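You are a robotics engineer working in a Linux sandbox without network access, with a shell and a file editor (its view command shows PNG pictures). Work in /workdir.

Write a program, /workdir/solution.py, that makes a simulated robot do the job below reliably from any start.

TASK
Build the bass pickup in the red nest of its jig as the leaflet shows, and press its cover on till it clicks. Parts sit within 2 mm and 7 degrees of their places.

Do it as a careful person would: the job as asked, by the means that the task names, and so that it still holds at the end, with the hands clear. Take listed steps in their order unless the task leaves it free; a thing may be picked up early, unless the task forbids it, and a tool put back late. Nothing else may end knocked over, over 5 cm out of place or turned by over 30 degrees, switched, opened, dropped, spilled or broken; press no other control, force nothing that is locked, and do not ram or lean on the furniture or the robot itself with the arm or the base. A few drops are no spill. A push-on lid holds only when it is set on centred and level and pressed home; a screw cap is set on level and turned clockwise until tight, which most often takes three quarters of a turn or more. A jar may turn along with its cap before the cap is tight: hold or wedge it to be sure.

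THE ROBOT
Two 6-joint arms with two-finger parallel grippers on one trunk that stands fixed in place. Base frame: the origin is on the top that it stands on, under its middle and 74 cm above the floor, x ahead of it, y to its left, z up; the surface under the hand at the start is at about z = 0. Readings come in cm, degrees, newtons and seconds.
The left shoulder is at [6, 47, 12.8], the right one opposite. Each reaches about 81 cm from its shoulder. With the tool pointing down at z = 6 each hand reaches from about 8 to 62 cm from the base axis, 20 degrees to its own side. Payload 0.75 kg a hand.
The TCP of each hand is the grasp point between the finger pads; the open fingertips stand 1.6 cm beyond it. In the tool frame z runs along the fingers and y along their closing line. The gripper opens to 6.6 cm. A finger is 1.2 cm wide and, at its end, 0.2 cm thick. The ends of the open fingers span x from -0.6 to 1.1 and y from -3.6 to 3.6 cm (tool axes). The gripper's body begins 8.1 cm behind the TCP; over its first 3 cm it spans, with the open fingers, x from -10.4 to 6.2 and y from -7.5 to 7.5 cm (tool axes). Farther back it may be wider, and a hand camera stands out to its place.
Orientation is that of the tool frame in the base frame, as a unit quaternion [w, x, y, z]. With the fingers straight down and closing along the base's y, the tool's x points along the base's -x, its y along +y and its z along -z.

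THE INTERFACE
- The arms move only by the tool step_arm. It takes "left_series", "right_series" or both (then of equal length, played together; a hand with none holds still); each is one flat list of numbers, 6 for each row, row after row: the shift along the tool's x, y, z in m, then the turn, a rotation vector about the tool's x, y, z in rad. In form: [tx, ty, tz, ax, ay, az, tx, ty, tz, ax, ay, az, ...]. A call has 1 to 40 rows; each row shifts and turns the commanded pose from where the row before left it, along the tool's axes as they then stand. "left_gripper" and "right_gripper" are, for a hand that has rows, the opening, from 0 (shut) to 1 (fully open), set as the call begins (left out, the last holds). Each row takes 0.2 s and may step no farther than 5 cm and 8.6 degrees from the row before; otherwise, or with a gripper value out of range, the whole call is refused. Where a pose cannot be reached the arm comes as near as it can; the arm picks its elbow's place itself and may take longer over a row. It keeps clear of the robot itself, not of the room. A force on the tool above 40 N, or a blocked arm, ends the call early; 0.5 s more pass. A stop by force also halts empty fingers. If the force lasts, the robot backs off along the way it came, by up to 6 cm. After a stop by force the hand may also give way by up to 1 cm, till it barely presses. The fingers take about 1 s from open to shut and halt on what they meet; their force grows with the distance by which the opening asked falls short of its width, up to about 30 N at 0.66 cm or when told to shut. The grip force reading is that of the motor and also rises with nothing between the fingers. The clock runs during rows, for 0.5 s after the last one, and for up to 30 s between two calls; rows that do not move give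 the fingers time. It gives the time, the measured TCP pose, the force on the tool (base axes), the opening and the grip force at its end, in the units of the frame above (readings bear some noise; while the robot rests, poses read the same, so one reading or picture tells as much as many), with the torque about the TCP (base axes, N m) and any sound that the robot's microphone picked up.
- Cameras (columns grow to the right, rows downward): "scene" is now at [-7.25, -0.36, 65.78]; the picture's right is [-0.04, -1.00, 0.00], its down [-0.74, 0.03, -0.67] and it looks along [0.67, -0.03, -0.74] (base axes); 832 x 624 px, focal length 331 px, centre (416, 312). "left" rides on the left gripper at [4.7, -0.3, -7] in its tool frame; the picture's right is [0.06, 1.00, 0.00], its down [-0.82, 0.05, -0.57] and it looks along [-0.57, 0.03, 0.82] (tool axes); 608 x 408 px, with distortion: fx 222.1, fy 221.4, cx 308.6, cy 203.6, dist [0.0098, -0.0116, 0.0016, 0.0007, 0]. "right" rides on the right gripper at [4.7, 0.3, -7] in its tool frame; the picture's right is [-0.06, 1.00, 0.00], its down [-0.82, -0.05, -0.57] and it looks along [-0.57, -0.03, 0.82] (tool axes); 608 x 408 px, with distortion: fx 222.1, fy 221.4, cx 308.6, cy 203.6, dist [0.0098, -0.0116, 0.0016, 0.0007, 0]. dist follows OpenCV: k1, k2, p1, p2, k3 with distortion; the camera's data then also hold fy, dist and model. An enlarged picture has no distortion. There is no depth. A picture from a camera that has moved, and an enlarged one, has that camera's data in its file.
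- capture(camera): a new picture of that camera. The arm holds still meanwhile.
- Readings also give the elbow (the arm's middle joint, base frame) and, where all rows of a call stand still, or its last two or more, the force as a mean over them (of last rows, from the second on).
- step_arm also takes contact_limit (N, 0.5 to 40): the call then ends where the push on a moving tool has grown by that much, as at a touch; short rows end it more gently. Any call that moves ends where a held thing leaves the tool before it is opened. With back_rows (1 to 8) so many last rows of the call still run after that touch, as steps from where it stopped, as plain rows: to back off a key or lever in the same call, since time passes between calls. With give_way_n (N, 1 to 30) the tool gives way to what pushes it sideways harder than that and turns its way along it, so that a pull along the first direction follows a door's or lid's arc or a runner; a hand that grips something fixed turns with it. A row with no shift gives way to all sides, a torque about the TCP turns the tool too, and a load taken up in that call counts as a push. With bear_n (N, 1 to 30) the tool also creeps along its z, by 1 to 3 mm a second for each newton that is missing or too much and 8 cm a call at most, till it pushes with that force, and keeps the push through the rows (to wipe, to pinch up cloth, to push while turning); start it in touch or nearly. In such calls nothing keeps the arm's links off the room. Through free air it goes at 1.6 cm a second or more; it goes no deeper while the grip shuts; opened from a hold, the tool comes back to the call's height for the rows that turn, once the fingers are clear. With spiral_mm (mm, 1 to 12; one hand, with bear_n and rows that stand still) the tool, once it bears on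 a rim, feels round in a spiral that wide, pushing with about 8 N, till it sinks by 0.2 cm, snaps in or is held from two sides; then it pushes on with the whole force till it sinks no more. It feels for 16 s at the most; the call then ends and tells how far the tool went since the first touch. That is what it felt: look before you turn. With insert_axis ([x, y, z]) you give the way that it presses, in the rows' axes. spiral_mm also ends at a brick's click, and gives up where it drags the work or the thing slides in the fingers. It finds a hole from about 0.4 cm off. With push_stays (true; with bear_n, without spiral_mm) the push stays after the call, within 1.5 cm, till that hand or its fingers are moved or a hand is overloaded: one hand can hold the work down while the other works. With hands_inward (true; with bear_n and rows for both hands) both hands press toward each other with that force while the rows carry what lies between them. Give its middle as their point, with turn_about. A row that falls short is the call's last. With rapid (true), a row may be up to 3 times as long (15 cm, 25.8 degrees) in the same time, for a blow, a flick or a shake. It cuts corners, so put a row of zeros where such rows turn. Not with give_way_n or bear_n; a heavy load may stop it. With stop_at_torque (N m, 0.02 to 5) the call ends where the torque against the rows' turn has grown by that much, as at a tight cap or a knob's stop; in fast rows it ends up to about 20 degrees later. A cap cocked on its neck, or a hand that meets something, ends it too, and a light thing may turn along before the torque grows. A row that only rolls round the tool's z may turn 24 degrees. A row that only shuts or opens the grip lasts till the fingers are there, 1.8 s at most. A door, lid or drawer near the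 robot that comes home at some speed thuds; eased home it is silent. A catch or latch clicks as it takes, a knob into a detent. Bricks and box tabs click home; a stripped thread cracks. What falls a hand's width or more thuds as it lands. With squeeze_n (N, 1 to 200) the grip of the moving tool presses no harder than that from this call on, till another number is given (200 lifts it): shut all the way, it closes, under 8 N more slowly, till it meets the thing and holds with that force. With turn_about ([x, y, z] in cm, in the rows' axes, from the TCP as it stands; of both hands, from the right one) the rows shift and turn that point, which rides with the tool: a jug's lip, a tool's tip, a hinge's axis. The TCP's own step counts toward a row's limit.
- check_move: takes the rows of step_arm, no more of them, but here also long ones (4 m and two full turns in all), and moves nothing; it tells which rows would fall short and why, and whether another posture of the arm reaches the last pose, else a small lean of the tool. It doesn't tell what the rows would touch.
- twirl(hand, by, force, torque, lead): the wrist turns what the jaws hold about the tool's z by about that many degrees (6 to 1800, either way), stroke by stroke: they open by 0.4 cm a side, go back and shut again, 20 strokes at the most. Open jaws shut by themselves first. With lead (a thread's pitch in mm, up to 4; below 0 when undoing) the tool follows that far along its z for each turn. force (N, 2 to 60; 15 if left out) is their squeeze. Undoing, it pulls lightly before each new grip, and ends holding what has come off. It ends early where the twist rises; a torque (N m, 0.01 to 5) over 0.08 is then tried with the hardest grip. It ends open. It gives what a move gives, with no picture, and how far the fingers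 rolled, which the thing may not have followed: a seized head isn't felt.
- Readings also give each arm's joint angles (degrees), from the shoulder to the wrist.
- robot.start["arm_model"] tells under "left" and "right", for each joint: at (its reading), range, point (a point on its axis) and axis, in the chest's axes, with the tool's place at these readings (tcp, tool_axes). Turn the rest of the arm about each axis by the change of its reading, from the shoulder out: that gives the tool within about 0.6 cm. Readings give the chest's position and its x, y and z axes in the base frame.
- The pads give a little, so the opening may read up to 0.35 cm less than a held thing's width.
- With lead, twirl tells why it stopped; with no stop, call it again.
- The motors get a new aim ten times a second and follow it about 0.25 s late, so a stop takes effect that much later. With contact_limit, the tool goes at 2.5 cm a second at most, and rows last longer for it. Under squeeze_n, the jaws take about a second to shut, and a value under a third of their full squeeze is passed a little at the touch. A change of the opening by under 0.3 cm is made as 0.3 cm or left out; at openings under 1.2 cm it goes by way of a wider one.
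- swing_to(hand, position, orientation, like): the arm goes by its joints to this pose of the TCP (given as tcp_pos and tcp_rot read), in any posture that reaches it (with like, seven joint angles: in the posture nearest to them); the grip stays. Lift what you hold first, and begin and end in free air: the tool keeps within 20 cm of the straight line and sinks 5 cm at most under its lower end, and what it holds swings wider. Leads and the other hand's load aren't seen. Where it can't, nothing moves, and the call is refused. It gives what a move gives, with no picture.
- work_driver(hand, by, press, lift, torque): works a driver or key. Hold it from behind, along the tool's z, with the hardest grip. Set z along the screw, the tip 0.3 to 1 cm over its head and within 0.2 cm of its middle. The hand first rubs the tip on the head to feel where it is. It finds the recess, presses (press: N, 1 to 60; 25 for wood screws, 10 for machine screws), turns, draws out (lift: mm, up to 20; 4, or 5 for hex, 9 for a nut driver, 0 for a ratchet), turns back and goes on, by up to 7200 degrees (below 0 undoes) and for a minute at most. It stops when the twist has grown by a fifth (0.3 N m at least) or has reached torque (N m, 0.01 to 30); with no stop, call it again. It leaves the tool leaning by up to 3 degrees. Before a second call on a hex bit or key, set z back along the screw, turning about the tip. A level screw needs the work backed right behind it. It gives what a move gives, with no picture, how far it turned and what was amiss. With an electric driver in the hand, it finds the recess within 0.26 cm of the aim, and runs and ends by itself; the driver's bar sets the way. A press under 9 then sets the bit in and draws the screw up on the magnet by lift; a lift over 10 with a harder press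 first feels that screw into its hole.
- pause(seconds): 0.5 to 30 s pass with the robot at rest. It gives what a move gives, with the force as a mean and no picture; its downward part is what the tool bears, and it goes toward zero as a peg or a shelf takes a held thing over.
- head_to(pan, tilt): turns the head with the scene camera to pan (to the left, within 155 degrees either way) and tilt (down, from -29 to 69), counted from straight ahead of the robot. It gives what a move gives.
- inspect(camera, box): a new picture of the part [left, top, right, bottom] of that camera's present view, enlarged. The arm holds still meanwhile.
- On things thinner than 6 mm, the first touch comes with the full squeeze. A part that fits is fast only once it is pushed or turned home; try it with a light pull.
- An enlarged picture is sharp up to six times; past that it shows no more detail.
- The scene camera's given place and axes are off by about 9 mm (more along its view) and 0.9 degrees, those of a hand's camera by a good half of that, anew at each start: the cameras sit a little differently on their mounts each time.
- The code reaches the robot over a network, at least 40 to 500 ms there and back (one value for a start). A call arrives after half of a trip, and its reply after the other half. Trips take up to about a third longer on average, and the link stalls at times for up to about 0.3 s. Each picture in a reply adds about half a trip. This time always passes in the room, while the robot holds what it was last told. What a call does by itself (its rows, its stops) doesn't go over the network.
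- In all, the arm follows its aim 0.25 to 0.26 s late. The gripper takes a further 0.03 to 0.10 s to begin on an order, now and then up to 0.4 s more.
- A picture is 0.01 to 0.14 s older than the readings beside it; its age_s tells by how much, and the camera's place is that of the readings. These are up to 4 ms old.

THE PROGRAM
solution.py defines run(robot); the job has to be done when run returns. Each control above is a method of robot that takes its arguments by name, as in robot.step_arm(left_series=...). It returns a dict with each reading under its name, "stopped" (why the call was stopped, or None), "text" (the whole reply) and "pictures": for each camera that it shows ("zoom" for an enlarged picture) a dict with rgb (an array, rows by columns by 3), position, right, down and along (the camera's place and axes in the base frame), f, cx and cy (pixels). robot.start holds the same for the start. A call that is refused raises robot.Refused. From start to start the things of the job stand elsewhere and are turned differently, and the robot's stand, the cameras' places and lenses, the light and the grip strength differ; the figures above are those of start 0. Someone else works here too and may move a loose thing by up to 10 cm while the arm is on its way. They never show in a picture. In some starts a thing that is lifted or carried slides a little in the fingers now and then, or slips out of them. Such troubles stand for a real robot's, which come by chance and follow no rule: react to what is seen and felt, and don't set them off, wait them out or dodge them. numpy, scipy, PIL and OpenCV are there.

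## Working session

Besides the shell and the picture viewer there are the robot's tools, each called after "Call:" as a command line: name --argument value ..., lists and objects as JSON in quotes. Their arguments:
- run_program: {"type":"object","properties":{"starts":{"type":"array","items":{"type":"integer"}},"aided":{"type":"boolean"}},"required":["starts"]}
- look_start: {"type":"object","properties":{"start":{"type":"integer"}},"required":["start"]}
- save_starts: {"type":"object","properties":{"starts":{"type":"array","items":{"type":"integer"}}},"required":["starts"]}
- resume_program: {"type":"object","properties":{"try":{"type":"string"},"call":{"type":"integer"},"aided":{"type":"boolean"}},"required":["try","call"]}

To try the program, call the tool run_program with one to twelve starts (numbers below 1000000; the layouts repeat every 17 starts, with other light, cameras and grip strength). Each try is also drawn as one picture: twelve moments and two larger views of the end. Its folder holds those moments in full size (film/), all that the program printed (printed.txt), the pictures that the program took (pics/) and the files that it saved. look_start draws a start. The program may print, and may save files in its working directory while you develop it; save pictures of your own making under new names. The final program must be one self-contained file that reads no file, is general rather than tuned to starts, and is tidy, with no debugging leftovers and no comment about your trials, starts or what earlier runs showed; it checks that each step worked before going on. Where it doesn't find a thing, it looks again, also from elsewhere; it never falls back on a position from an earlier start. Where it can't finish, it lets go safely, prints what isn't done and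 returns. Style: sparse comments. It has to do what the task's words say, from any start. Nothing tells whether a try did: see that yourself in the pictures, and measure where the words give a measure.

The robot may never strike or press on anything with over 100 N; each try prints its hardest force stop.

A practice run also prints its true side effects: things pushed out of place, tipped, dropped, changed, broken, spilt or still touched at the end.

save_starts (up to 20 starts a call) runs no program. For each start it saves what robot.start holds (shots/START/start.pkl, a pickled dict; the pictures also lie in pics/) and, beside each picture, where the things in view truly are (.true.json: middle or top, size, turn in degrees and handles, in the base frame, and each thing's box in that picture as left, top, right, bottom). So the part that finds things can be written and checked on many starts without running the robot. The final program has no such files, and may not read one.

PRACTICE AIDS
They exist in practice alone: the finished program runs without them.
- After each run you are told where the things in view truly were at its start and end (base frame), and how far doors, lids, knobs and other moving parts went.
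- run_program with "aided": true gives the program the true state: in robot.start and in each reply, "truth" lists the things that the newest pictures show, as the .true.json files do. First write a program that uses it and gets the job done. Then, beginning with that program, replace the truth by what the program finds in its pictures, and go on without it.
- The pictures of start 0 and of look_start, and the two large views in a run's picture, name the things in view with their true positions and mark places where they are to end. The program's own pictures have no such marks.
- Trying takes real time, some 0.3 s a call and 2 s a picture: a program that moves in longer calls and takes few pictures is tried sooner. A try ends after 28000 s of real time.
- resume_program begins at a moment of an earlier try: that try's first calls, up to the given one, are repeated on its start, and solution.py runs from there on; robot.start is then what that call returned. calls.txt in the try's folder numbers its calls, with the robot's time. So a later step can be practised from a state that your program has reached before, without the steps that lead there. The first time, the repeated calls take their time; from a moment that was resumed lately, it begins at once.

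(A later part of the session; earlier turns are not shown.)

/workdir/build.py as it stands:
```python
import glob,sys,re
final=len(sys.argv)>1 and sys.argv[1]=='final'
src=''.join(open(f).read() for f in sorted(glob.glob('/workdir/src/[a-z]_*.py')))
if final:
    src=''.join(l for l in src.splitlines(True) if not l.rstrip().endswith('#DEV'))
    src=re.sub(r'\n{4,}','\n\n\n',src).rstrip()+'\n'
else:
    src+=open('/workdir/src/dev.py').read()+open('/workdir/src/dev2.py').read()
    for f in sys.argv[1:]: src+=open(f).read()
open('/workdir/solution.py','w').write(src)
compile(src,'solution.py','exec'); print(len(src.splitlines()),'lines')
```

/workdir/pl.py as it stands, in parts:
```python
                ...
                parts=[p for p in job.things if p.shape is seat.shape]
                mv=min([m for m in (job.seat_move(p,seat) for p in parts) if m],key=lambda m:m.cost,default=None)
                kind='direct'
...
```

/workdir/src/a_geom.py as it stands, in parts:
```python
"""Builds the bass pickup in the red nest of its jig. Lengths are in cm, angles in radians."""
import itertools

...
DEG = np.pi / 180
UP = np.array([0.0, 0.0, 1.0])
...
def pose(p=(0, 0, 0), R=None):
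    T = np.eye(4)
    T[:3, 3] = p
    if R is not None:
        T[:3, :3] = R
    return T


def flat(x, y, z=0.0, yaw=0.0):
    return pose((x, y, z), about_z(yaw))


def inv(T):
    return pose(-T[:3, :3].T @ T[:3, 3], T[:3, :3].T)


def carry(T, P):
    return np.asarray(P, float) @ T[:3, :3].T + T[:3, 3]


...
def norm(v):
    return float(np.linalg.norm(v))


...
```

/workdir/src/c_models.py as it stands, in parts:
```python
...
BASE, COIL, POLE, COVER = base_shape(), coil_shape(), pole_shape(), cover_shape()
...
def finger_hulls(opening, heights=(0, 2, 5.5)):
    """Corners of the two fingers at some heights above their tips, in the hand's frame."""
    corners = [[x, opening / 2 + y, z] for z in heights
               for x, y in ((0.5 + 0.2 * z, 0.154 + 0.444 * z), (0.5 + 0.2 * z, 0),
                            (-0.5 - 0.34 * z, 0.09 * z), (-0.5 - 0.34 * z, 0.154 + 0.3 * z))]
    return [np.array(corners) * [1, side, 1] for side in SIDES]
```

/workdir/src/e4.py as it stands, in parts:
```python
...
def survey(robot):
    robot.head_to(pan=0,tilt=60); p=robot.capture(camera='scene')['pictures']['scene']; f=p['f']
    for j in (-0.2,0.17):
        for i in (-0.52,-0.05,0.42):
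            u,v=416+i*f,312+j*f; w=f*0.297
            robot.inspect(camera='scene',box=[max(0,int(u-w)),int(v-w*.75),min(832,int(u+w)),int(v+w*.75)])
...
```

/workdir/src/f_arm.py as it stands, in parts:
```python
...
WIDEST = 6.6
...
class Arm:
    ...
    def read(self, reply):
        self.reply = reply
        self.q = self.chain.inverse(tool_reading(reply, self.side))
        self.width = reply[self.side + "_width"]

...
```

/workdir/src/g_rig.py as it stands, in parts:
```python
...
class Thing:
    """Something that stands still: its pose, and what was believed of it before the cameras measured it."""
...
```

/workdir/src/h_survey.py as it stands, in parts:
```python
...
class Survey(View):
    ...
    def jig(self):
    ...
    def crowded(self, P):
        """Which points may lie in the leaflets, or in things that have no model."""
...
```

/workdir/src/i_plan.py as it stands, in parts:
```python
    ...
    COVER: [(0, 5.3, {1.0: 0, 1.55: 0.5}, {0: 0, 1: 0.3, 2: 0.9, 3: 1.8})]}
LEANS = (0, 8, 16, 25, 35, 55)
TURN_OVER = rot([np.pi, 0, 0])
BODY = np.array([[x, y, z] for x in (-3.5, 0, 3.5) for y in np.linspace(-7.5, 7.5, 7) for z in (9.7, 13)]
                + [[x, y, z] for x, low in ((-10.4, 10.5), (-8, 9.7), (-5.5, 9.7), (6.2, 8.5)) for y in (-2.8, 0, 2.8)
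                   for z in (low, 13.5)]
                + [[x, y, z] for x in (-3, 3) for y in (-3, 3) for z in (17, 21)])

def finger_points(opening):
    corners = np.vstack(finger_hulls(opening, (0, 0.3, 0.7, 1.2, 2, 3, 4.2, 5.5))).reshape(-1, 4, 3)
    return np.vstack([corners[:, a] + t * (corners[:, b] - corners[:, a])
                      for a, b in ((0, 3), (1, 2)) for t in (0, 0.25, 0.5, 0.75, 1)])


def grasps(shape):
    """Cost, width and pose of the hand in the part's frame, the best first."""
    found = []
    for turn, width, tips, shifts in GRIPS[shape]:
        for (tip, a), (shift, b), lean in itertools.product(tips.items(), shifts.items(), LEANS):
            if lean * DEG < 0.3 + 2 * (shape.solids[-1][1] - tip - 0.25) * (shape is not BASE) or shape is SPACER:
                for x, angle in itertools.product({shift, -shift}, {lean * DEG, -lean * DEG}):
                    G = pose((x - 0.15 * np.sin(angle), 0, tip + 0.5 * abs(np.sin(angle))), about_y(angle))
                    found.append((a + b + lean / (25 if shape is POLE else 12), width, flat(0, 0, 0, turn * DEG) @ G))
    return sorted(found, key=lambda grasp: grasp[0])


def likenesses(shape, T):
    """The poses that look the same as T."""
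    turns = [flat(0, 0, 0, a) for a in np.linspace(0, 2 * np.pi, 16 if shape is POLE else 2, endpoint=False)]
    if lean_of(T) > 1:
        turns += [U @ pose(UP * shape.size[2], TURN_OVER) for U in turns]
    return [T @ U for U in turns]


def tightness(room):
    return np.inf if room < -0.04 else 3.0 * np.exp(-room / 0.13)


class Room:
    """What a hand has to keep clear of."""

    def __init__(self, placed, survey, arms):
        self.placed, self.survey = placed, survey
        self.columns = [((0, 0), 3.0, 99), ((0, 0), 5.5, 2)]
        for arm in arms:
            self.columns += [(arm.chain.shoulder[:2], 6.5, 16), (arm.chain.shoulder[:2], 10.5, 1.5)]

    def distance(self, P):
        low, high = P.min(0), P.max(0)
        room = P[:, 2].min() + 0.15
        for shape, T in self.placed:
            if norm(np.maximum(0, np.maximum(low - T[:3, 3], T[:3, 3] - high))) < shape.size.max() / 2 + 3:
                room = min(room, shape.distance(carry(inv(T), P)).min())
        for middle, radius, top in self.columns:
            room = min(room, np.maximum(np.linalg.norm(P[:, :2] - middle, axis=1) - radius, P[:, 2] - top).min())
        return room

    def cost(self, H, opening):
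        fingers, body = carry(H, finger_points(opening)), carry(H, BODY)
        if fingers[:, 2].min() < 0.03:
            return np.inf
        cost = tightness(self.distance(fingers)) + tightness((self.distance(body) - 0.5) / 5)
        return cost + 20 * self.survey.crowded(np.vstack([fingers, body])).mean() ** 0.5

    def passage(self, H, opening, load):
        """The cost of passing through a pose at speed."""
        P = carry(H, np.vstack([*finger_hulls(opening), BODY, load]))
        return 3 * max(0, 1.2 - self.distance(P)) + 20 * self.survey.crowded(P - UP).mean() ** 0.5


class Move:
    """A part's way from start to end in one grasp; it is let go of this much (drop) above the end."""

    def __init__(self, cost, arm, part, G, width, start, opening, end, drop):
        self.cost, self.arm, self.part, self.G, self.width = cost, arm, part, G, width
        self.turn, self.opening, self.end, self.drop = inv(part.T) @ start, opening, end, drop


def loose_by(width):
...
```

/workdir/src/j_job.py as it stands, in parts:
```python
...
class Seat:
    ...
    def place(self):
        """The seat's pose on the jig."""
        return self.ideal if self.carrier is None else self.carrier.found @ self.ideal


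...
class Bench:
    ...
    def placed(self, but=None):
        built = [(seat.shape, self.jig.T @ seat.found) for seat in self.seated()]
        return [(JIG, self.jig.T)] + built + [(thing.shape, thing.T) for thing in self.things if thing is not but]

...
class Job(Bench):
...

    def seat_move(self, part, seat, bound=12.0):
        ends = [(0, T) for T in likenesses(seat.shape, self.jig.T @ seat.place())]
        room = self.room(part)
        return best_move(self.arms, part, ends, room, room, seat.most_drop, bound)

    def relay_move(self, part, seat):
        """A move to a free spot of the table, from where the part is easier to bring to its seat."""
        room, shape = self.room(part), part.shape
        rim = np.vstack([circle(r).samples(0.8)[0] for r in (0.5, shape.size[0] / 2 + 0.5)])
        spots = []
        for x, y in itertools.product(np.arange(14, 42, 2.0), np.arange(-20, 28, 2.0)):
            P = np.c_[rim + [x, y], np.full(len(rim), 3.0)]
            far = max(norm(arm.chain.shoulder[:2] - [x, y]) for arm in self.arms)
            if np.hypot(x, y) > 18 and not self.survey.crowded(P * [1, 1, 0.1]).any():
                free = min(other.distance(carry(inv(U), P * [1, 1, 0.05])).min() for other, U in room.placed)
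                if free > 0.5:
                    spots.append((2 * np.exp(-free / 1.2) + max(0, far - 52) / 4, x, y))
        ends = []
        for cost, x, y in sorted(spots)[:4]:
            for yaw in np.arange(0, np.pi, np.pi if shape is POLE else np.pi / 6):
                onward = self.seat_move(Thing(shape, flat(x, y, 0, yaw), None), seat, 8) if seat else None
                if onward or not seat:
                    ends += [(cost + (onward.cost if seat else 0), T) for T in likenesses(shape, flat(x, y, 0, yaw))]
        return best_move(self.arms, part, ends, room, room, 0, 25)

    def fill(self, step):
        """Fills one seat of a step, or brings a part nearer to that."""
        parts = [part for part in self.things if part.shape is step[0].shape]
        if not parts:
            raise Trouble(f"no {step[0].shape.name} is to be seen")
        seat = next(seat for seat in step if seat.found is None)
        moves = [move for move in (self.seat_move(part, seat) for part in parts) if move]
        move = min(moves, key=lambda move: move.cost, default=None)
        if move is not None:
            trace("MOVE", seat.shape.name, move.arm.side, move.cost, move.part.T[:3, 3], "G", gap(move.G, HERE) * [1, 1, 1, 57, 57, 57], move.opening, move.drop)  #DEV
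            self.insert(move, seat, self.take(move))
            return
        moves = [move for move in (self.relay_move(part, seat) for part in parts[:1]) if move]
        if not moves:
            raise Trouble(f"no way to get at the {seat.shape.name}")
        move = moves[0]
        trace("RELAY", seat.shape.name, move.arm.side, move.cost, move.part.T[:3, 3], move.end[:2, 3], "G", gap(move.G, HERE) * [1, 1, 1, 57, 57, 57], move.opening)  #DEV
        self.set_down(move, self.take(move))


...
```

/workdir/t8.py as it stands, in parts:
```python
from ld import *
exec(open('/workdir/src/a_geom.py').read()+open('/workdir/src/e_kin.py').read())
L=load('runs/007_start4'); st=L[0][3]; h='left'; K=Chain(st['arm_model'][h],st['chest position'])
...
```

```bash
cd /workdir && python3 - <<'EOF'
p='/workdir/src/i_plan.py'; s=open(p).read()
a=s.index('class Room:')
s=s[:a]+'''class Room:
    """What a hand has to keep clear of."""

    def __init__(self, placed, survey, arms):
        self.placed, self.survey = placed, survey
        self.inverses = [inv(T) for _, T in placed]
        self.middles = np.array([T[:3, 3] for _, T in placed])
        self.radii = np.array([norm(shape.size) / 2 + 2.5 for shape, _ in placed])
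        self.columns = [((0, 0), 3.0, 99), ((0, 0), 5.5, 2)]
        for arm in arms:
            self.columns += [(arm.chain.shoulder[:2], 6.5, 16), (arm.chain.shoulder[:2], 10.5, 1.5)]

    def gaps(self, P):
        """How far the points are beside and above each solid near them."""
        pairs = [(np.linalg.norm(P[:, :2] - middle, axis=1) - radius, P[:, 2] - top) for middle, radius, top in self.columns]
        off = np.linalg.norm(np.maximum(0, np.maximum(P.min(0) - self.middles, self.middles - P.max(0))), axis=1)
        for k in np.flatnonzero(off < self.radii):
            Q = carry(self.inverses[k], P)
            pairs += [(outline.distance(Q[:, :2]), np.abs(Q[:, 2] - top / 2) - top / 2)
                      for outline, top in self.placed[k][0].solids]
        return np.hstack(pairs)

    def distance(self, P):
        return self.gaps(P).max(0).min()

    def cost(self, H, opening, drops=(0.0,)):
        """The cost of having the hand at H, or at the best of some heights above it, and that height."""
        fingers, body = carry(H, finger_points(opening)), carry(H, BODY)
        if fingers[:, 2].min() < 0.03:
            return np.inf, 0.0
        beside, above = self.gaps(fingers)
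        beside, above = beside[beside < 1], above[beside < 1]
        cost, drop = min((tightness(beside[above + drop < 0.05].min(initial=1)) + 2 * drop, drop) for drop in drops)
        if cost < np.inf:
            cost += tightness((min(self.distance(body), body[:, 2].min()) - 0.5) / 4)
            cost += 20 * self.survey.crowded(np.vstack([fingers, body])).mean() ** 0.5
        return cost, drop

    def passage(self, H, opening, load):
        """The cost of passing through a pose at speed."""
        P = carry(H, np.vstack([*finger_hulls(opening), BODY, load]))
        return 3 * max(0, 1.2 - self.distance(P)) + 20 * self.survey.crowded(P - UP).mean() ** 0.5


class Move:
    """A part's way to an end pose in one grasp G; it is let go of this much (drop) above that."""

    def __init__(self, cost, arm, G, width, part, start, opening, end, drop):
        self.cost, self.arm, self.G, self.width, self.part = cost, arm, G, width, part
        self.turn, self.opening, self.end, self.drop = inv(part.T) @ start, opening, end, drop


def loose_by(width):
    return min(max(width + 0.5, 1.25), WIDEST)


def cheapest(arm, poses, G, rate, bound):
    """The pose, of some given as (cost, pose), that is best to hold in the grasp G: its cost, itself, and what else
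    rate gives besides the cost of the hand's pose."""
    best = (np.inf, None, None)
    poses = [(cost, T, T @ G) for cost, T in poses if cost < bound]
    poses = [(cost + arm.strain(H), T, H) for cost, T, H in poses if H[2, 2] > 0.5 and abs(H[2, 1]) < 0.3]
    for strain, T, H in sorted(poses, key=lambda item: item[0]):
        if strain > min(bound, best[0] - 0.05):
            break
        cost, detail = rate(H)
        if strain + cost < best[0]:
            best = (strain + cost, T, detail)
    return best


def best_move(arms, rooms, ends, most_drop=0.0, bound=12.0):
    """The cheapest way to bring one of some parts, each given with the room round it, to one of the ends."""
    best, drops = None, np.arange(0, most_drop + 0.01, 0.05)
    shape = next(iter(rooms)).shape
    for (grip, width, G), arm in itertools.product(grasps(shape), arms):
        openings = [(min(max(width + spare, 1.2 - extra / 4), WIDEST), extra) for spare, extra in SPARES]
        put = None
        for part, room in rooms.items():
            def rate(H):
                return min((room.cost(H, opening)[0] + extra, opening) for opening, extra in openings)

            if put is None:
                put = cheapest(arm, ends, G, lambda H: room.cost(H, loose_by(width), drops), bound - grip)
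            take = cheapest(arm, [(0, T) for T in likenesses(shape, part.T)], G, rate, bound - grip - put[0])
            if grip + put[0] + take[0] < bound - 0.05:
                bound = grip + put[0] + take[0]
                best = Move(bound, arm, G, width, part, *take[1:], *put[1:])
    return best
'''
s=s.replace("LEANS = (0, 8, 16, 25, 35, 55)\n","LEANS = (0, 8, 16, 25, 35, 55)\nSPARES = ((1.0, 0), (0.6, 0.4), (0.35, 1.0))\n")
s=s.replace('''def finger_points(opening):''','''@functools.cache
def finger_points(opening):''').replace('def grasps(shape):','@functools.cache\ndef grasps(shape):')
s=s.replace("found.append((a + b + lean / (25 if shape is POLE else 12), width, flat(0, 0, 0, turn * DEG) @ G))",
"cost = a + b + lean / (25 if shape is POLE else 12) * (1.3 if angle > 0 else 1)\n                    found.append((cost, width, flat(0, 0, 0, turn * DEG) @ G))")
open(p,'w').write(s)
p='/workdir/src/a_geom.py'; s=open(p).read(); s=s.replace('import itertools','import functools\nimport itertools'); open(p,'w').write(s)
p='/workdir/src/j_job.py'; s=open(p).read()
s=s.replace('''    def seat_move(self, part, seat, bound=12.0):
        ends = [(0, T) for T in likenesses(seat.shape, self.jig.T @ seat.place())]
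        room = self.room(part)
        return best_move(self.arms, part, ends, room, room, seat.most_drop, bound)
''','''    def seat_move(self, parts, seat, bound=12.0):
        ends = [(0, T) for T in likenesses(seat.shape, self.jig.T @ seat.place())]
        return best_move(self.arms, {part: self.room(part) for part in parts}, ends, seat.most_drop, bound)
''')
s=s.replace("self.seat_move(Thing(shape, flat(x, y, 0, yaw), None), seat, 8)","self.seat_move([Thing(shape, flat(x, y, 0, yaw), None)], seat, 8)")
s=s.replace("best_move(self.arms, part, ends, room, room, 0, 25)","best_move(self.arms, {part: room}, ends, 0, 25)")
s=s.replace('''        moves = [move for move in (self.seat_move(part, seat) for part in parts) if move]
        move = min(moves, key=lambda move: move.cost, default=None)
''','''        move = self.seat_move(parts, seat)
''')
open(p,'w').write(s)
p='/workdir/pl.py'; s=open(p).read()
s=s.replace("mv=min([m for m in (job.seat_move(p,seat) for p in parts) if m],key=lambda m:m.cost,default=None)","mv=job.seat_move(parts,seat) if parts else None")
open(p,'w').write(s)
EOF
python3 build.py; python3 pl.py 0 4
```

```text
1701 lines
004_start17 [33.14 12.84 -0.01] 17
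  direct base p l c=0.0 at [19.3  5.3 -0. ] G [0.  0.  0.3 0.  0.  0. ] op 5.80 drop 0.00  0.0s
  direct magnet l c=0.4 at [34.3 -4.1 -0. ] G [0.  0.  0.4 0.  0.  0. ] op 2.19 drop 0.00  0.0s
  direct spacer l c=0.7 at [45.  18.5 -0. ] G [2.  0.  0.4 0.  0.  0. ] op 1.50 drop 0.00  0.0s
  direct spacer r c=2.6 at [ 15.5 -20.5  -0. ] G [  0.1   0.    0.6   0.  -24.9   0. ] op 1.50 drop 0.00  0.1s
  direct coil l c=0.0 at [33.7 35.2  0. ] G [0.  0.  0.5 0.  0.  0. ] op 3.30 drop 0.00  0.0s
  direct coil l c=1.4 at [17.5 22.2  0. ] G [0.  0.  0.9 0.  0.  0. ] op 3.30 drop 0.40  0.0s
  direct pole p l c=1.2 at [43.9 12.3  0. ] G [0.  0.  1.2 0.  0.  0. ] op 1.95 drop 0.60  0.4s
  direct pole p l c=1.2 at [18.9 14.2  0. ] G [0.  0.  1.2 0.  0.  0. ] op 1.95 drop 0.60  0.4s
  direct pole p l c=1.2 at [34.9 25.5  0. ] G [0.  0.  1.2 0.  0.  0. ] op 1.95 drop 0.60  0.4s
  direct pole p l c=1.6 at [46.4  5.   0. ] G [0.  0.  1.2 0.  0.  0. ] op 1.95 drop 0.60  0.6s
  direct pole p r c=2.2 at [ 37.6 -10.7   0. ] G [  0.    0.    1.3   0.  -15.9   0. ] op 1.95 drop 0.65  1.0s
  direct pole p r c=2.4 at [ 20.  -21.6  -0. ] G [  0.1   0.    1.4   0.  -24.9   0. ] op 1.95 drop 0.65  1.1s
  direct pole p r c=2.6 at [ 28.2 -16.   -0. ] G [  0.1   0.    1.4   0.  -24.9   0. ] op 1.95 drop 0.65  1.1s
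  direct pole p r c=3.4 at [61.3 -4.8  0. ] G [-0.1  0.   1.4  0.  34.8  0. ] op 1.95 drop 0.60  1.2s
  direct cover r c=2.4 at [44.7 -5.1  0. ] G [  0.1   0.    1.2   0.  -24.9   0. ] op 6.30 drop 0.00  0.1s
004_start5 [33.41  2.32 -0.01] 17
  direct base p l c=0.1 at [18.8 29.4 -0. ] G [0.  0.  0.3 0.  0.  0. ] op 5.80 drop 0.00  0.0s
  direct magnet l c=0.0 at [19.1 13.2 -0. ] G [0.  0.  0.4 0.  0.  0. ] op 2.19 drop 0.00  0.0s
  direct spacer r c=0.2 at [ 27.  -31.1  -0. ] G [0.  0.  0.4 0.  0.  0. ] op 1.50 drop 0.00  0.0s
  direct spacer r c=0.3 at [ 15.7 -14.2  -0. ] G [0.  0.  0.4 0.  0.  0. ] op 1.50 drop 0.00  0.0s
  direct coil l c=0.0 at [31.9 27.1  0. ] G [0.  0.  0.5 0.  0.  0. ] op 3.30 drop 0.00  0.0s
  direct coil l c=1.4 at [35.1 19.4  0. ] G [0.  0.  0.9 0.  0.  0. ] op 3.30 drop 0.40  0.0s
  direct pole p r c=1.3 at [21.4 -7.1 -0. ] G [0.  0.  1.2 0.  0.  0. ] op 1.95 drop 0.60  0.6s
  direct pole p l c=1.3 at [42.6  7.4  0. ] G [0.  0.  1.2 0.  0.  0. ] op 1.95 drop 0.60  0.6s
  direct pole p l c=1.2 at [25.6  1.6 -0. ] G [0.  0.  1.2 0.  0.  0. ] op 1.95 drop 0.60  0.5s
  direct pole p l c=1.2 at [41.5 13.5  0. ] G [0.  0.  1.2 0.  0.  0. ] op 1.95 drop 0.60  0.4s
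  direct pole p l c=1.3 at [13.8  0.9  0. ] G [0.  0.  1.2 0.  0.  0. ] op 1.95 drop 0.60  0.6s
  direct pole p l c=1.3 at [17.3 -7.8  0. ] G [0.  0.  1.2 0.  0.  0. ] op 1.95 drop 0.60  0.7s
  direct pole p r c=1.4 at [45.2 -6.9  0. ] G [0.  0.  1.2 0.  0.  0. ] op 1.95 drop 0.60  0.7s
  direct pole p l c=4.2 at [28.4  5.9  0.5] G [-0.1  0.   1.6  0.  54.7  0. ] op 1.95 drop 0.60  1.7s
  direct cover r c=0.2 at [ 13.8 -29.    0. ] G [0. 0. 1. 0. 0. 0.] op 6.30 drop 0.00  0.0s
```

Call:
run_program --starts '[0]'

```text
start 0: the program ran to its end; ended at 1048 s after 527 calls; force stops 0; side effects: pu pole3 is still touched; picture: runs/009_start0/film.png
truly, at the start (base frame, cm): pickup base plate middle [20.1, 5.5, 1.0], turned -66.0 degrees; bar magnet middle [35.1, -3.9, 0.5], turned -31.0 degrees; maple spacer middle [45.7, 18.6, 0.5], turned 144.0 degrees; wound coil middle [18.3, 22.3, 0.6], turned -168.0 degrees; maple spacer middle [16.4, -20.3, 0.5], turned 75.0 degrees; wound coil middle [34.4, 35.3, 0.6], turned -112.0 degrees; pole piece middle [47.1, 5.1, 1.1], turned -54.0 degrees; pole piece middle [20.9, -21.3, 1.1], turned 67.0 degrees; pole piece middle [38.4, -10.5, 1.1], turned -39.0 degrees; pole piece middle [29.1, -15.8, 1.1], turned -160.0 degrees; pole piece middle [35.7, 25.6, 1.1], turned -94.0 degrees; pole piece middle [62.0, -4.6, 1.1], turned 9.0 degrees; pole piece middle [44.7, 12.5, 1.1], turned -43.0 degrees; pole piece middle [19.8, 14.4, 1.1], turned 159.0 degrees; pickup cover middle [45.4, -4.9, 1.2], turned -103.0 degrees; leaflet middle [61.7, 21.7, 13.3], turned -92.0 degrees
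truly, at the end (base frame, cm): pickup base plate middle [33.9, 13.0, 2.3], turned -89.0 degrees; bar magnet middle [33.9, 13.0, 2.1], turned 91.0 degrees; maple spacer middle [31.9, 13.0, 2.1], turned 91.0 degrees; wound coil middle [35.1, 13.0, 3.1], turned 91.0 degrees; wound coil middle [32.7, 12.9, 3.1], turned -89.0 degrees; pole piece middle [35.1, 15.8, 3.0], turned 40.0 degrees; pole piece middle [32.7, 10.1, 3.0], turned -64.0 degrees; pole piece middle [32.7, 12.0, 3.0], turned 65.0 degrees; pole piece middle [32.7, 13.9, 4.8], turned 17.0 degrees; pole piece middle [35.1, 14.0, 3.0], turned -140.0 degrees; pole piece middle [35.1, 10.2, 3.0], turned -104.0 degrees; pickup cover middle [45.4, -4.9, 1.2], turned -103.0 degrees; leaflet middle [61.7, 21.7, 13.3], turned -92.0 degrees; end block middle [41.9, -26.0, 3.3], turned -10.0 degrees; long finger brace middle [24.4, -26.5, 0.6], turned 0.0 degrees; flat brace middle [27.9, -31.0, 1.1], turned 0.0 degrees
Traceback (most recent call last):
  File "solution.py", line 1698, in run
    try: _run(_R)
         ~~~~^^^^
  File "solution.py", line 1661, in run
    job.fill(step)
    ~~~~~~~~^^^^^^
  File "solution.py", line 1646, in fill
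    self.insert(move, seat, self.take(move))
    ~~~~~~~~~~~^^^^^^^^^^^^^^^^^^^^^^^^^^^^^
  File "solution.py", line 1591, in insert
    raise Trouble(f"the {shape.name} does not go in")
<run_path>.Trouble: the pole piece does not go in

calls 528 real 970s cpu 29s
```

```bash
cd /workdir; ls runs/009_start0 | grep -v jpg; grep -v '  sink\|travel' runs/009_start0/trace.txt | sed 's/  */ /g' | cut -c1-170 | head -150
```

```text
calls.txt
film
film.png
log.pkl
pics
printed.txt
solution.py
trace.txt
 5 fingers left 0.96 [-0.93 -0.02 -0.14 0.54 0.17 -0.12]
 7 fingers left 0.95 [-0.91 -0.02 -0.12 0.42 0.1 0.07]
 11 fingers right 0.97 [-0.12 -0. -0.5 -0.17 -0.9 0.53]
 13 fingers right 0.95 [-0.11 -0. -0.48 0.03 -0.97 0.32]
 22 sight jig 0.90 463 1.87 [ -6.92 -13.43 -1.35 0.03 -0.88 0.47]
 24 sight jig 0.91 528 3.03 [ 1.75 0.56 -0.09 0.11 0.11 -0.05]
 26 sight jig 0.89 573 1.46 [ 0.54 -0.39 0.47 -0.19 0.21 0.11]
 28 sight jig 0.94 508 3.60 [-0.56 -0.98 0.12 -0.21 0.19 0. ]
 30 sight jig 0.96 449 0.89 [-0.11 0.1 0.6 -0.07 -0.04 0.01]
 32 sight jig 0.92 534 0.28 [ 0.15 0.03 -0.18 -0.08 -0.11 -0.01]
 32 errors left [ 0.39 -0.1 -0.01 -0.24 0.27 0.66 0.02 -0. 0.01 0.02 -0.3 -0.01
 0.01 0.01 0.04]
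 35 sight jig 0.71 516 3.55 [-16.8 5.41 5.78 2.74 3.28 0.61]
 37 sight jig 0.83 396 6.47 [-0.45 0.47 -1.59 0.38 0.64 -0. ]
 39 sight jig 0.73 575 1.88 [ 0.94 0.3 0.15 0.22 0.36 -0.24]
 41 sight jig 0.81 396 2.98 [-0.41 0.91 0.31 0.2 0.07 0.12]
 43 sight jig 0.82 518 1.55 [ 0.13 -0.26 -0.75 -0.05 -0.07 -0.01]
 45 sight jig 0.80 501 1.22 [-0.45 -0.34 -0.16 0.02 -0. 0.02]
 45 errors right [ 1.42 0.27 -0.14 -4.62 1.09 1.8 0. 0. 0. 0.08 -0.12 -0.02
 0. 0.06 -0.02]
 46 found rack 1 of 1 [27.1 -6.89 0.29 0.89]
 46 found base plate 1 of 1 [19.61 5.16 0.2 0.88]
 46 found cover 1 of 1 [45.02 -5.26 0.16 0.89]
 46 found coil 2 of 2 [17.82 22.08 0.09 0.94] [34.1 35.12 -0.03 0.94]
 46 found rest 1 of 1 [24.9 29.24 -0.01 0.63]
 46 found magnet 1 of 1 [34.74 -4.3 -0.05 0.92]
 46 found spacer 2 of 2 [ 15.95 -20.79 -0.04 0.89] [45.43 18.33 -0.08 0.82]
 46 found pole piece 8 of 8 [44.31 12.19 0.01 0.74] [46.78 4.8 0.01 0.71] [19.35 14.11 0. 0.72] [61.75 -5.03 0.01 0.68] [35.28 25.36 0.01 0.68] [ 20.47 -21.87 0. 0.69] [ 
 46 MOVE base plate left 0.01 [19.71 5.18 0.01] G [0. 0. 0.27 0. 0. 0. ] 5.80 0.00
 48 sight base plate 0.89 531 4.70 [-0.55 1.89 0.85 -0.3 0.19 -0.13]
 50 sight base plate 0.86 514 2.10 [-0.29 0.48 0.69 0.02 0.13 0.05]
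 50 trim 0 [ 0.47 0.14 0.35 0.04 -0.14 -0.14]
 58 trim 3 [-0.48 0.32 -0.24 -1.23 -0.4 0.01]
 58 at grasp -0.02 [ 0.48 -0.32 0.24 1.23 0.4 -0.01]
 59 gripped 4.73 12.60 [ 0.46 -0.65 0.73 1.13 0.47 -0.01]
 62 in hand 0.84 458 0.43 [-0.17 -0.1 -0. -0.05 -0.27 0. ]
 62 sight jig 0.89 224 0.42 [ 0.04 -0.23 0.23 -0.12 -0.01 0.02]
 64 in hand 0.86 459 0.02 [-0. 0.01 -0.01 0.02 0.08 0.02]
 64 sight jig 0.91 263 0.16 [ 0.1 0.06 0.16 0.02 -0.06 0.02]
 66 trim 2 [ 0.05 0.04 -0.52 0.12 -0.31 0.01]
 70 sunk base plate 0.26 [ 0.46 -0.38 2.62 0.05 0.31 -0. ]
 72 in hand 0.85 457 2.91 [-0.13 -0.01 0.08 -0.04 1.66 -0.01]
 72 sight jig 0.90 252 0.43 [ 0.05 0.12 0.36 -0.06 -0.03 0. ]
 75 trim 3 [-0.1 -0.25 0.11 -0.09 -0.1 0. ]
 79 sunk base plate 0.11 [ 0.38 -0.53 1.08 0.17 0.18 0. ]
 82 sight jig 0.89 434 0.18 [-0.11 -0.01 -0.04 -0.1 0.03 -0.04]
 82 measure base plate 0.87 534 0.59 [-0.31 -0.42 1.12 0.05 -0.04 -0.03]
 82 MOVE magnet left 0.69 [34.73 -4.28 -0. ] G [-1. 0. 0.42 0. 0. 0. ] 2.19 0.00
 84 sight magnet 0.80 140 4.46 [-0.77 0.3 -1.4 0.32 0.26 -0.07]
 86 sight magnet 0.85 149 2.33 [-0.36 0.27 -0.4 0.6 0.4 -0.01]
 90 trim 4 [ 0.29 -0.08 2.02 0.5 0.07 -0.09]
 95 trim 2 [-0.06 -0.29 -0.16 -0.34 -0.41 0.28]
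 95 at grasp 0.25 [ 0.06 0.29 0.16 0.34 0.41 -0.28]
 96 gripped 1.13 13.40 [ 0.18 -0.12 2.37 0.31 0.3 -0.39]
 99 in hand 0.93 98 1.18 [ 0.26 0.03 -0.19 -0.01 -0.02 0.22]
 99 sight jig 0.91 226 0.45 [ 0.04 -0.13 0.31 -0.14 -0.01 0.02]
 99 measure base plate 0.78 312 0.05 [-0.38 -0.43 1.11 0.05 -0.03 -0.03]
 101 in hand 0.95 98 0.04 [ 0.05 -0.01 0.04 -0.01 -0.06 0.02]
 101 sight jig 0.91 226 0.56 [ 0.02 -0.05 0.42 -0.11 0. 0.01]
 101 measure base plate 0.78 319 0.18 [-0.38 -0.42 1.07 0.06 -0.02 -0.04]
 108 trim 7 [-0.12 -0.22 0.29 -0.19 0.03 0.06]
 110 sunk magnet 0.00 [-0.49 1.29 0.02 0.68 0.29 0.02]
 113 sight jig 0.93 266 0.34 [-0.02 -0.07 0.07 -0.21 0.05 -0.02]
 113 measure magnet 0.83 136 4.63 [-0.7 1.07 -3.33 -0.55 0.68 -0.13]
 113 MOVE spacer left 0.67 [45.51 18.2 -0. ] G [2. 0. 0.42 0. 0. 0. ] 1.50 0.00
 115 sight spacer 0.92 141 0.76 [-0.23 -0.05 0.51 -0.1 -0.27 0.02]
 117 sight spacer 0.84 142 1.80 [-0.22 0.28 0.75 0.1 0.15 0.11]
 119 trim 2 [ 0.43 -0.15 -0.4 -0.03 -0.05 -0.07]
 123 trim 2 [ 0.46 0.09 0.16 -0.31 -0.56 -0.19]
 123 at grasp -0.02 [-0.46 -0.09 -0.16 0.31 0.56 0.19]
 124 gripped 0.43 15.80 [-0.95 0.31 -0.76 0.31 0.56 0.19]
 127 in hand 0.87 62 3.19 [-0.83 -0. 0.17 -0.05 0.05 0.28]
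 127 sight jig 0.91 200 0.46 [-0.27 -0.18 -0.02 0.05 0.04 0.03]
 127 measure base plate 0.75 289 12.26 [ 0.88 0.15 1.03 0.06 0.01 -0.12]
 129 in hand 0.91 62 0.21 [ 0.06 0. 0.07 0.07 -0. -0.09]
 129 sight jig 0.84 210 0.73 [-0.06 -0.07 0.4 0.13 -0.14 -0.03]
 129 measure base plate 0.76 265 0.16 [ 0.97 0.16 1.01 0.05 0.03 -0.18]
 137 trim 7 [ 0.24 -0.19 1.17 -0.37 -0.3 0.08]
 141 sunk spacer 0.11 [ 0.03 -0.8 1.1 0.13 0.38 -0.08]
 143 in hand 0.93 62 0.18 [ 0.01 -0.04 0.04 0.06 0.01 0.08]
 143 sight jig 0.85 203 0.38 [ 0.21 -0.03 0.2 0.04 -0.1 0.02]
 143 measure base plate 0.72 254 1.34 [ 0.93 0.53 0.94 0.05 0.04 -0.18]
 151 trim 7 [ 0.6 -0.42 0.84 -0.22 -0.25 0.19]
 155 sunk spacer -0.05 [ 0.03 -0.41 -0.52 0.47 0.33 -0.03]
 158 sight jig 0.89 336 1.24 [ 0.18 -0.4 -0.3 -0.08 -0.09 -0.06]
 158 measure spacer 0.95 135 0.55 [-0.2 -0.06 -1.24 0.16 0.54 -0.21]
 158 MOVE spacer right 2.52 [ 15.82 -20.51 -0.01] G [ 0.06 0. 0.63 0. -24.87 0. ] 1.50 0.00
 161 sight spacer 0.82 110 4.21 [ 2.65 -0.2 0.41 -0.35 -0.15 -0.1 ]
 163 sight spacer 0.85 121 0.40 [ 0.19 -0.01 0.25 -0.1 -0.11 0.07]
 164 trim 1 [-0.21 -0.45 0.29 0.16 0.14 -0.04]
 170 trim 3 [ 0.77 0.67 -0.58 1.08 -0.65 0.12]
 170 at grasp -0.01 [-0.77 -0.67 0.58 -1.08 0.65 -0.12]
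 171 gripped 0.41 15.40 [-0.77 -0.57 0.68 -1.08 0.65 -0.12]
 174 in hand 0.84 69 2.15 [-0.3 0.13 -0.34 0.02 0.38 -0.03]
 174 sight jig 0.86 256 4.87 [-0.78 -0.76 -0.35 -0.01 0.4 0.13]
 174 measure base plate 0.77 226 1.28 [ 0.49 0.45 0.95 0.05 0.05 -0.21]
 176 in hand 0.95 69 0.72 [ 0.12 -0.04 -0.22 0.06 0.17 -0.07]
 176 sight jig 0.82 281 4.21 [-0.84 -0.39 0.11 0.16 0.44 0.04]
 176 measure base plate 0.73 221 0.04 [ 0.47 0.42 0.97 0.05 0.06 -0.22]
 184 trim 7 [-0.33 0.61 0.57 0.24 -0.38 0.22]
 186 sunk spacer 0.00 [ 0.69 -0.05 0.03 -0.5 0.74 -0. ]
 189 sight jig 0.91 280 5.02 [-0.19 -0.34 -1.24 0.03 0.24 0.08]
 189 measure spacer 0.95 108 0.28 [-0.03 -0.07 -0.49 -0.07 0.9 0.06]
 189 MOVE coil left 0.03 [18.2 22.15 0. ] G [0. 0. 0.5 0. 0. 0. ] 3.30 0.00
 192 sight coil 0.89 249 3.82 [-0.25 -1.21 0.71 0. 0.41 0.16]
 194 sight coil 0.88 254 0.65 [ 0.03 -0.21 0.37 -0.11 0.09 0.08]
 195 trim 1 [-0.06 0.25 0.01 -0.37 -0.23 -0.11]
 201 trim 3 [-0.27 0.4 0.13 -0.24 -0.32 0.11]
 201 at grasp 0.01 [ 0.27 -0.4 -0.13 0.24 0.32 -0.11]
 202 gripped 2.28 13.60 [ 0.67 -0.7 0.07 0.24 0.32 -0.11]
 205 in hand 0.83 229 0.40 [ 0.19 -0.02 -0.1 0.03 0.23 0.1 ]
 205 sight jig 0.82 201 0.73 [-0.16 -0.24 0.13 -0.18 0.01 0.06]
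 205 measure base plate 0.81 175 0.19 [ 0.37 0.43 0.97 0.05 0.06 -0.08]
 207 in hand 0.81 229 0.04 [ 0.03 -0.02 0.04 0.02 -0.05 0. ]
 207 sight jig 0.80 215 0.50 [-0.13 0.09 0.33 -0.07 -0.04 0.04]
 207 measure base plate 0.84 167 0.03 [ 0.36 0.44 0.95 0.05 0.05 -0.11]
 208 trim 1 [ 0.06 -0.22 -0.2 0.1 0.02 -0.01]
 211 sunk coil -0.02 [-0.48 0.13 -0.16 0.55 0.62 0.01]
 214 sight jig 0.88 354 0.84 [-0.21 -0.19 0.03 -0.25 0.15 0.02]
 214 measure coil 0.87 244 0.38 [ 0.28 0.38 0.44 0.15 -0.63 -0.02]
 214 MOVE coil left 1.52 [34.4 35.05 0. ] G [0. 0. 0.88 0. 0. 0. ] 3.30 0.45
 216 sight coil 0.90 244 2.61 [-0.02 -0.3 0.98 0.37 -0.18 0.05]
 218 sight coil 0.87 253 0.62 [-0.01 -0.17 0.38 0.21 0.01 -0.02]
 218 trim 0 [ 0.35 0.05 0.12 0.14 0.23 -0.29]
 221 trim 1 [-0.07 0.16 0.14 -0.27 -0.6 0.21]
 221 at grasp -0.05 [ 0.07 -0.16 -0.14 0.27 0.6 -0.21]
 222 gripped 2.28 14.30 [ 0.51 -0.36 0.06 0.24 0.44 -0.12]
 225 in hand 0.78 234 0.31 [-0.08 -0.01 -0.11 0.02 0.14 0.11]
 225 sight jig 0.89 191 0.55 [ 0.14 0.18 -0.1 -0.13 -0.14 0.05]
 225 measure base plate 0.83 104 0.51 [ 0.16 0.55 0.98 0.04 0.03 -0.04]
 227 in hand 0.74 231 0.01 [-0.01 0.01 -0.02 -0.01 0.03 -0. ]
 227 sight jig 0.88 187 0.61 [-0.01 0.26 -0.02 -0.11 -0.21 -0.02]
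 227 measure base plate 0.77 101 0.25 [ 0.15 0.58 1.01 0.04 0.02 -0.18]
 235 trim 7 [ 0.24 0.49 0.9 -0.32 0.25 -0.05]
 237 sunk coil -0.15 [-0.3 0.77 3.03 0.72 0.15 -0.03]
 240 sight jig 0.89 330 1.17 [ 0.21 0.19 -0.31 -0.22 -0.12 -0.07]
 240 measure coil 0.86 244 0.57 [ 0.64 -0.08 -0.31 0.24 -0.18 0.33]
 240 MOVE pole piece left 1.24 [44.53 12.19 0. ] G [0. 0. 1.15 0. 0. 0. ] 1.95 0.60
 242 sight pole piece 0.68 192 4.32 [-0.16 -0.7 1.3 -0.02 -0.45 0.02]
 244 sight pole piece 0.68 194 2.64 [-0.11 -0.62 0.82 0.16 -0.18 0.02]
 245 trim 1 [-0.16 0.3 0.56 0.41 -0.38 -0.08]
 254 trim 2 [-0.28 -0.19 -0.24 -0.32 -0.74 0.07]
 254 at grasp 0.05 [ 0.28 0.19 0.24 0.32 0.74 -0.07]
 255 gripped 0.84 16.10 [ 0.36 0.51 0.34 0.41 0.8 -0.07]
 258 in hand 0.70 90 0.08 [ 0.01 -0.02 -0.05 0.01 -0.19 -0. ]
 258 sight jig 0.84 264 0.26 [-0.14 -0.03 -0.05 -0.17 0.01 -0.01]
 258 measure coil 0.72 225 5.48 [ 0.19 0.5 0.24 0.17 -0.52 0.14]
 260 in hand 0.74 90 0.05 [-0.04 0. -0.03 0.05 -0.02 -0. ]
 260 sight jig 0.85 254 1.19 [-0.24 0.21 -0.03 -0.31 -0.06 -0.08]
 260 measure coil 0.77 219 5.09 [ 0.19 0.46 0.05 0.2 -0.4 0.12]
```

View /workdir/runs/009_start0/film.png

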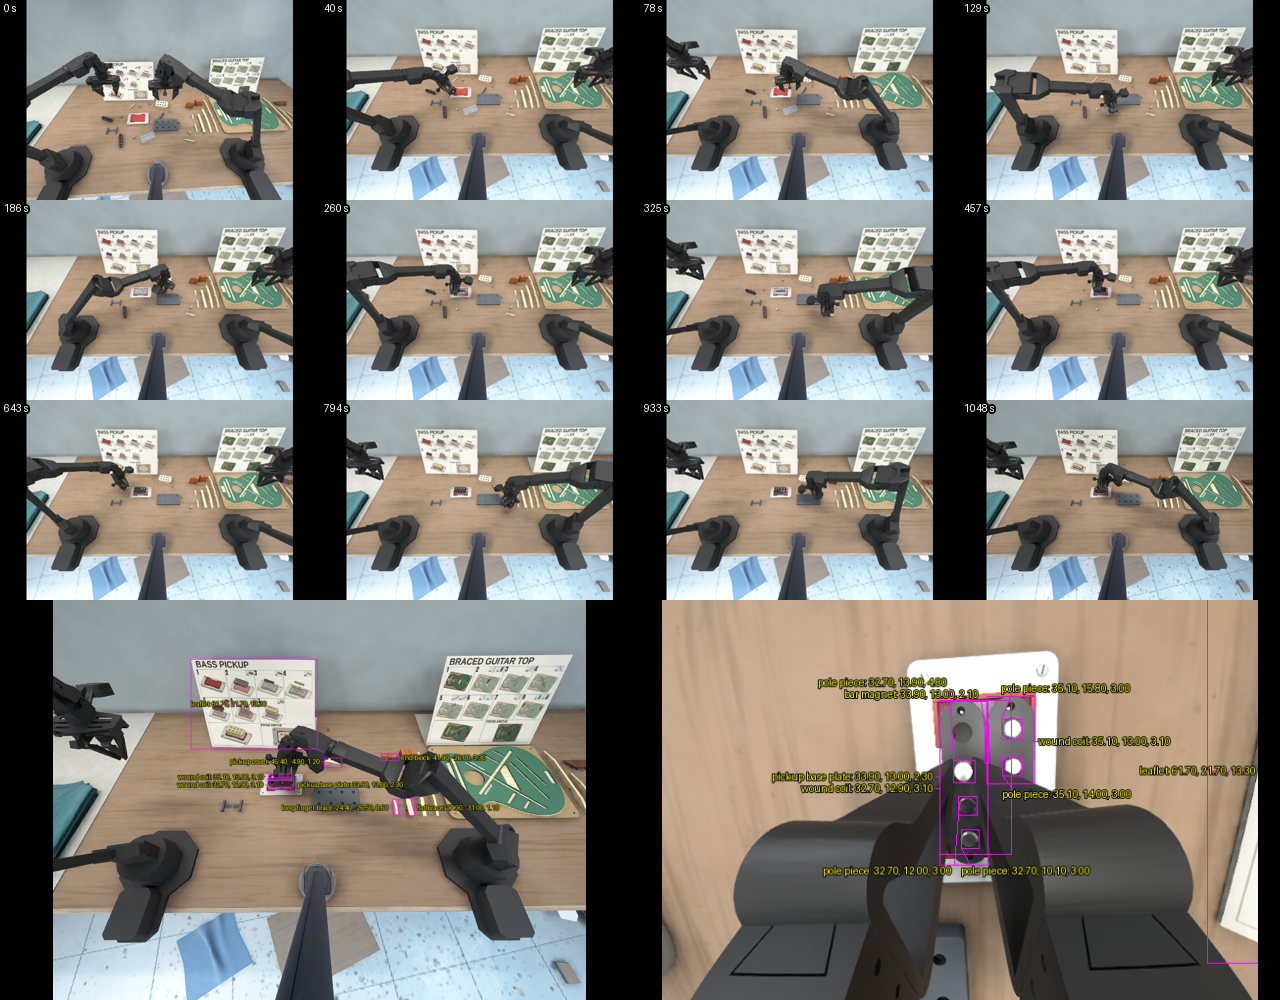

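```bash
cd /workdir && awk '$1>=260' runs/009_start0/trace.txt | grep -v 'travel\|sight\|in hand' | sed 's/  */ /g' | cut -c1-120 | awk '$1>=260 && ($1<300 || $1>395)' | head -150
```

```text
 260 measure coil 0.77 219 5.09 [ 0.19 0.46 0.05 0.2 -0.4 0.12]
 266 trim 6 [ 0.29 -0.13 -0.12 -0.31 0.3 0.45]
 267 sink 0.35 0.22 [-0.54 0.01]
 268 sink 0.35 0.08 [-0.54 -0.45]
 269 sink 0.35 0.14 [-0.14 -0.3 ]
 270 sink 0.35 0.10 [ 0.06 -0.7 ]
 271 sink 0.35 0.06 [-0.04 -0.8 ]
 272 sink 0.35 0.18 [-0.39 -0.04]
 273 sink 0.35 0.05 [-0.24 -0.99]
 274 sink 0.35 0.29 [-0.39 -0.02]
 275 sink 0.33 0.09 [-0.51 -0.3 ]
 276 sink 0.25 0.18 [-0.46 -0.09]
 277 sink 0.07 -0.04 [-0.46 0.07]
 278 sink 0.11 -0.01 [-0.46 0.27]
 278 sunk pole piece 0.12 [-0.46 0.27 7.18 1.1 0.5 -0.1 ]
 281 measure pole piece 0.77 123 0.93 [0.35 0.82 0.23 0.41 0.55 0.02]
 281 MOVE pole piece left 1.32 [19.66 14.15 -0. ] G [0. 0. 1.15 0. 0. 0. ] 1.95 0.65
 287 trim 2 [-0.36 0.17 0.04 -0.39 -0. -0.09]
 288 sink 0.70 0.66 [ 0.42 -0.06]
 289 sink 0.70 0.69 [0.15 0.16]
 290 sink 0.11 0.25 [0.21 0.31]
 294 trim 3 [-0.04 -0.18 0.73 -1.37 -0.58 0.16]
 294 at grasp -0.14 [ 0.04 0.18 -0.73 1.37 0.58 -0.16]
 295 gripped 0.84 21.60 [ 0.05 0.31 -0.63 1.47 0.54 -0.16]
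 298 measure coil 0.81 178 1.70 [ 0.66 0.43 0.09 0.2 -0.37 0.18]
 396 sink 0.70 0.62 [0.48 0.56]
 397 sink 0.23 0.16 [0.21 0.52]
 398 sink 0.07 0.15 [ 0. -0.06]
 402 trim 3 [-0.17 0.16 0.07 1.48 -0.53 -0.1 ]
 402 at grasp -0.08 [ 0.17 -0.16 -0.07 -1.48 0.53 0.1 ]
 403 gripped 0.84 13.10 [ 0.08 -0.16 0.33 -1.48 0.53 0.09]
 406 measure coil 0.61 189 1.00 [ 0.7 -0.3 -0.27 0.24 -0.19 0.05]
 408 measure coil 0.74 183 0.12 [ 0.66 -0.3 -0.25 0.24 -0.21 0.03]
 411 trim 3 [ 0.23 -0.12 -0.15 -0.39 -0.09 -0.62]
 412 sink 0.35 0.61 [-0.19 -0.08]
 413 sink 0.35 0.65 [-0.24 -0.48]
 414 sink 0.14 0.04 [-0.16 -0.37]
 415 sink 0.10 0.01 [0.01 0.06]
 416 sink 0.09 0.00 [0.3 0.23]
 416 sunk pole piece 0.09 [0.3 0.23 7.36 0.13 0.74 0.25]
 419 measure pole piece 0.62 85 2.76 [-0. -0.94 1.97 1.62 0.96 -0. ]
 419 MOVE pole piece right 2.44 [ 38.24 -10.79 -0. ] G [ 0.06 0. 1.36 0. -24.87 0. ] 1.95 0.65
 425 trim 1 [-0.13 0.33 0.46 0.06 0.18 0. ]
 426 sink 0.70 0.74 [-0.5 0.46]
 427 sink 0.67 0.60 [-0.44 0.11]
 428 sink 0.07 0.14 [-0.53 -0.61]
 431 trim 3 [-0.07 -0.41 -0.18 0.54 -0.25 0.53]
 431 at grasp -0.06 [ 0.07 0.41 0.18 -0.54 0.25 -0.53]
 432 gripped 0.82 19.60 [ 0.1 0.53 0.52 -0.55 0.13 -0.52]
 436 measure coil 0.77 168 2.95 [ 0.73 -0.94 -0.21 0.25 -0.19 0.2 ]
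 438 measure coil 0.67 173 0.12 [ 0.68 -0.95 -0.21 0.25 -0.18 0.32]
 446 trim 7 [-0.22 -1.17 -0.35 -0.66 0.09 0.34]
 447 sink 0.35 0.29 [-0.53 -0.09]
 448 sink 0.35 0.38 [-0.01 -0.75]
 449 sink 0.35 0.57 [0.15 0.54]
 450 sink 0.18 0.00 [0.04 0.49]
 451 sink 0.18 0.02 [-0.02 0.6 ]
 451 sunk pole piece 0.16 [-0.02 0.6 8.06 -0.33 0.37 -0.22]
 453 measure coil 0.70 173 7.31 [-0.27 -0.47 -0.18 0.24 -0.17 0.23]
 454 trim 1 [-0.08 -0.07 0.06 0.38 -0.2 -0.15]
 455 sink 0.35 0.58 [-0.56 0.34]
 456 sink 0.35 0.44 [0.46 0.09]
 457 sink 0.35 0.27 [-0.08 0.75]
 458 sink 0.09 -0.01 [-0.01 0.62]
 459 sink 0.10 0.02 [0.21 0.8 ]
 459 sunk pole piece 0.09 [ 0.21 0.8 7.37 -0.6 -0.14 -0.04]
 462 measure pole piece 0.45 108 1.10 [ 0.01 -0.37 -1.02 1.06 1.3 -0. ]
 462 MOVE pole piece right 2.61 [ 28.86 -16.12 -0. ] G [ 0.06 0. 1.36 0. -24.87 0. ] 1.95 0.65
 468 trim 2 [ 0.44 -0.57 0.25 -0.25 -0.13 -0.06]
 469 sink 0.70 0.70 [0.49 0.29]
 470 sink 0.70 0.70 [-0.26 0.25]
 471 sink 0.04 -0.00 [-0.24 0.05]
 472 sink 0.04 0.15 [-0.69 -0.88]
 474 trim 2 [ 0.05 0.04 0.45 -0.29 0.03 0.05]
 474 at grasp -0.11 [-0.05 -0.04 -0.45 0.29 -0.03 -0.05]
 475 gripped 0.84 22.50 [-0.05 -0.36 -0.2 0.14 -0.07 -0.22]
 478 measure coil 0.75 153 10.16 [ 0.73 -1.25 -0.15 0.25 -0.17 0.19]
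 480 measure coil 0.67 151 0.06 [ 0.77 -1.32 -0.15 0.25 -0.17 0.22]
 488 trim 7 [-0.21 0.13 3.95 0.14 0.03 -0.25]
 489 sink 0.35 0.24 [-0.15 -0.38]
 490 sink 0.35 -0.05 [0.1 0.1]
 491 sink 0.35 0.26 [0.34 0.56]
 492 sink 0.35 -0.69 [1.04 0.85]
 493 sink 0.35 -0.09 [0.07 0.54]
 493 sunk pole piece 1.32 [ 0.07 0.54 19.72 -0.59 0.47 0.33]
 495 measure coil 0.67 150 3.44 [ 0.17 -0.98 -0.16 0.24 -0.18 0.48]
 503 trim 7 [ 0.17 -0.27 -2.49 -0.03 0.19 -0.03]
 504 sink 0.35 0.09 [-0.06 -0.11]
 505 sink 0.35 0.48 [ 0.5 -0.68]
 506 sink 0.35 -0.03 [0.48 0.47]
 507 sink 0.35 -0.24 [0.98 0.86]
 507 sunk pole piece 1.34 [ 0.98 0.86 19.91 0.21 -0.35 0.13]
 509 measure coil 0.70 152 0.33 [ 0.32 -0.94 -0.15 0.24 -0.19 0.64]
 517 trim 7 [-0.84 -1.07 -0.26 -0. 0.22 -0.21]
 518 sink 0.35 -0.46 [1.16 0.34]
 519 sink 0.35 -0.24 [ 0.46 -0.03]
 519 sunk pole piece 2.12 [ 0.46 -0.03 27.69 0.01 0.15 -0.05]
 521 measure coil 0.67 143 1.94 [-0.13 -0.67 -0.16 0.24 -0.19 0.47]
 526 trim 5 [ 0.1 -0.01 -0.87 0.33 -0.02 -1.06]
 527 sink 0.35 -0.04 [-0.17 0.41]
 528 sink 0.35 -0.07 [-0.1 0.75]
 528 sunk pole piece 1.59 [-0.1 0.75 22.36 -0.06 0.43 0.24]
 528 Traceback (most recent call last):
 File "solution.py", line 1698, in run
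 try: _run(_R)
 ~~~~^^^^
 File "solution.py", line 1661, in run
 job.fill(step)
 ~~~~~~~~^^^^^^
 File "solution.py", line 1646, in fill
 self.insert(move, seat, self.take(move))
 ~~~~~~~~~~~^^^^^^^^^^^^^^^^^^^^^^^^^^^^^
 File "solution.py", line 1591, in insert
 raise Trouble(f"the {shape.name} does not go in")
<run_path>.Trouble: the pole piece does not go in
```

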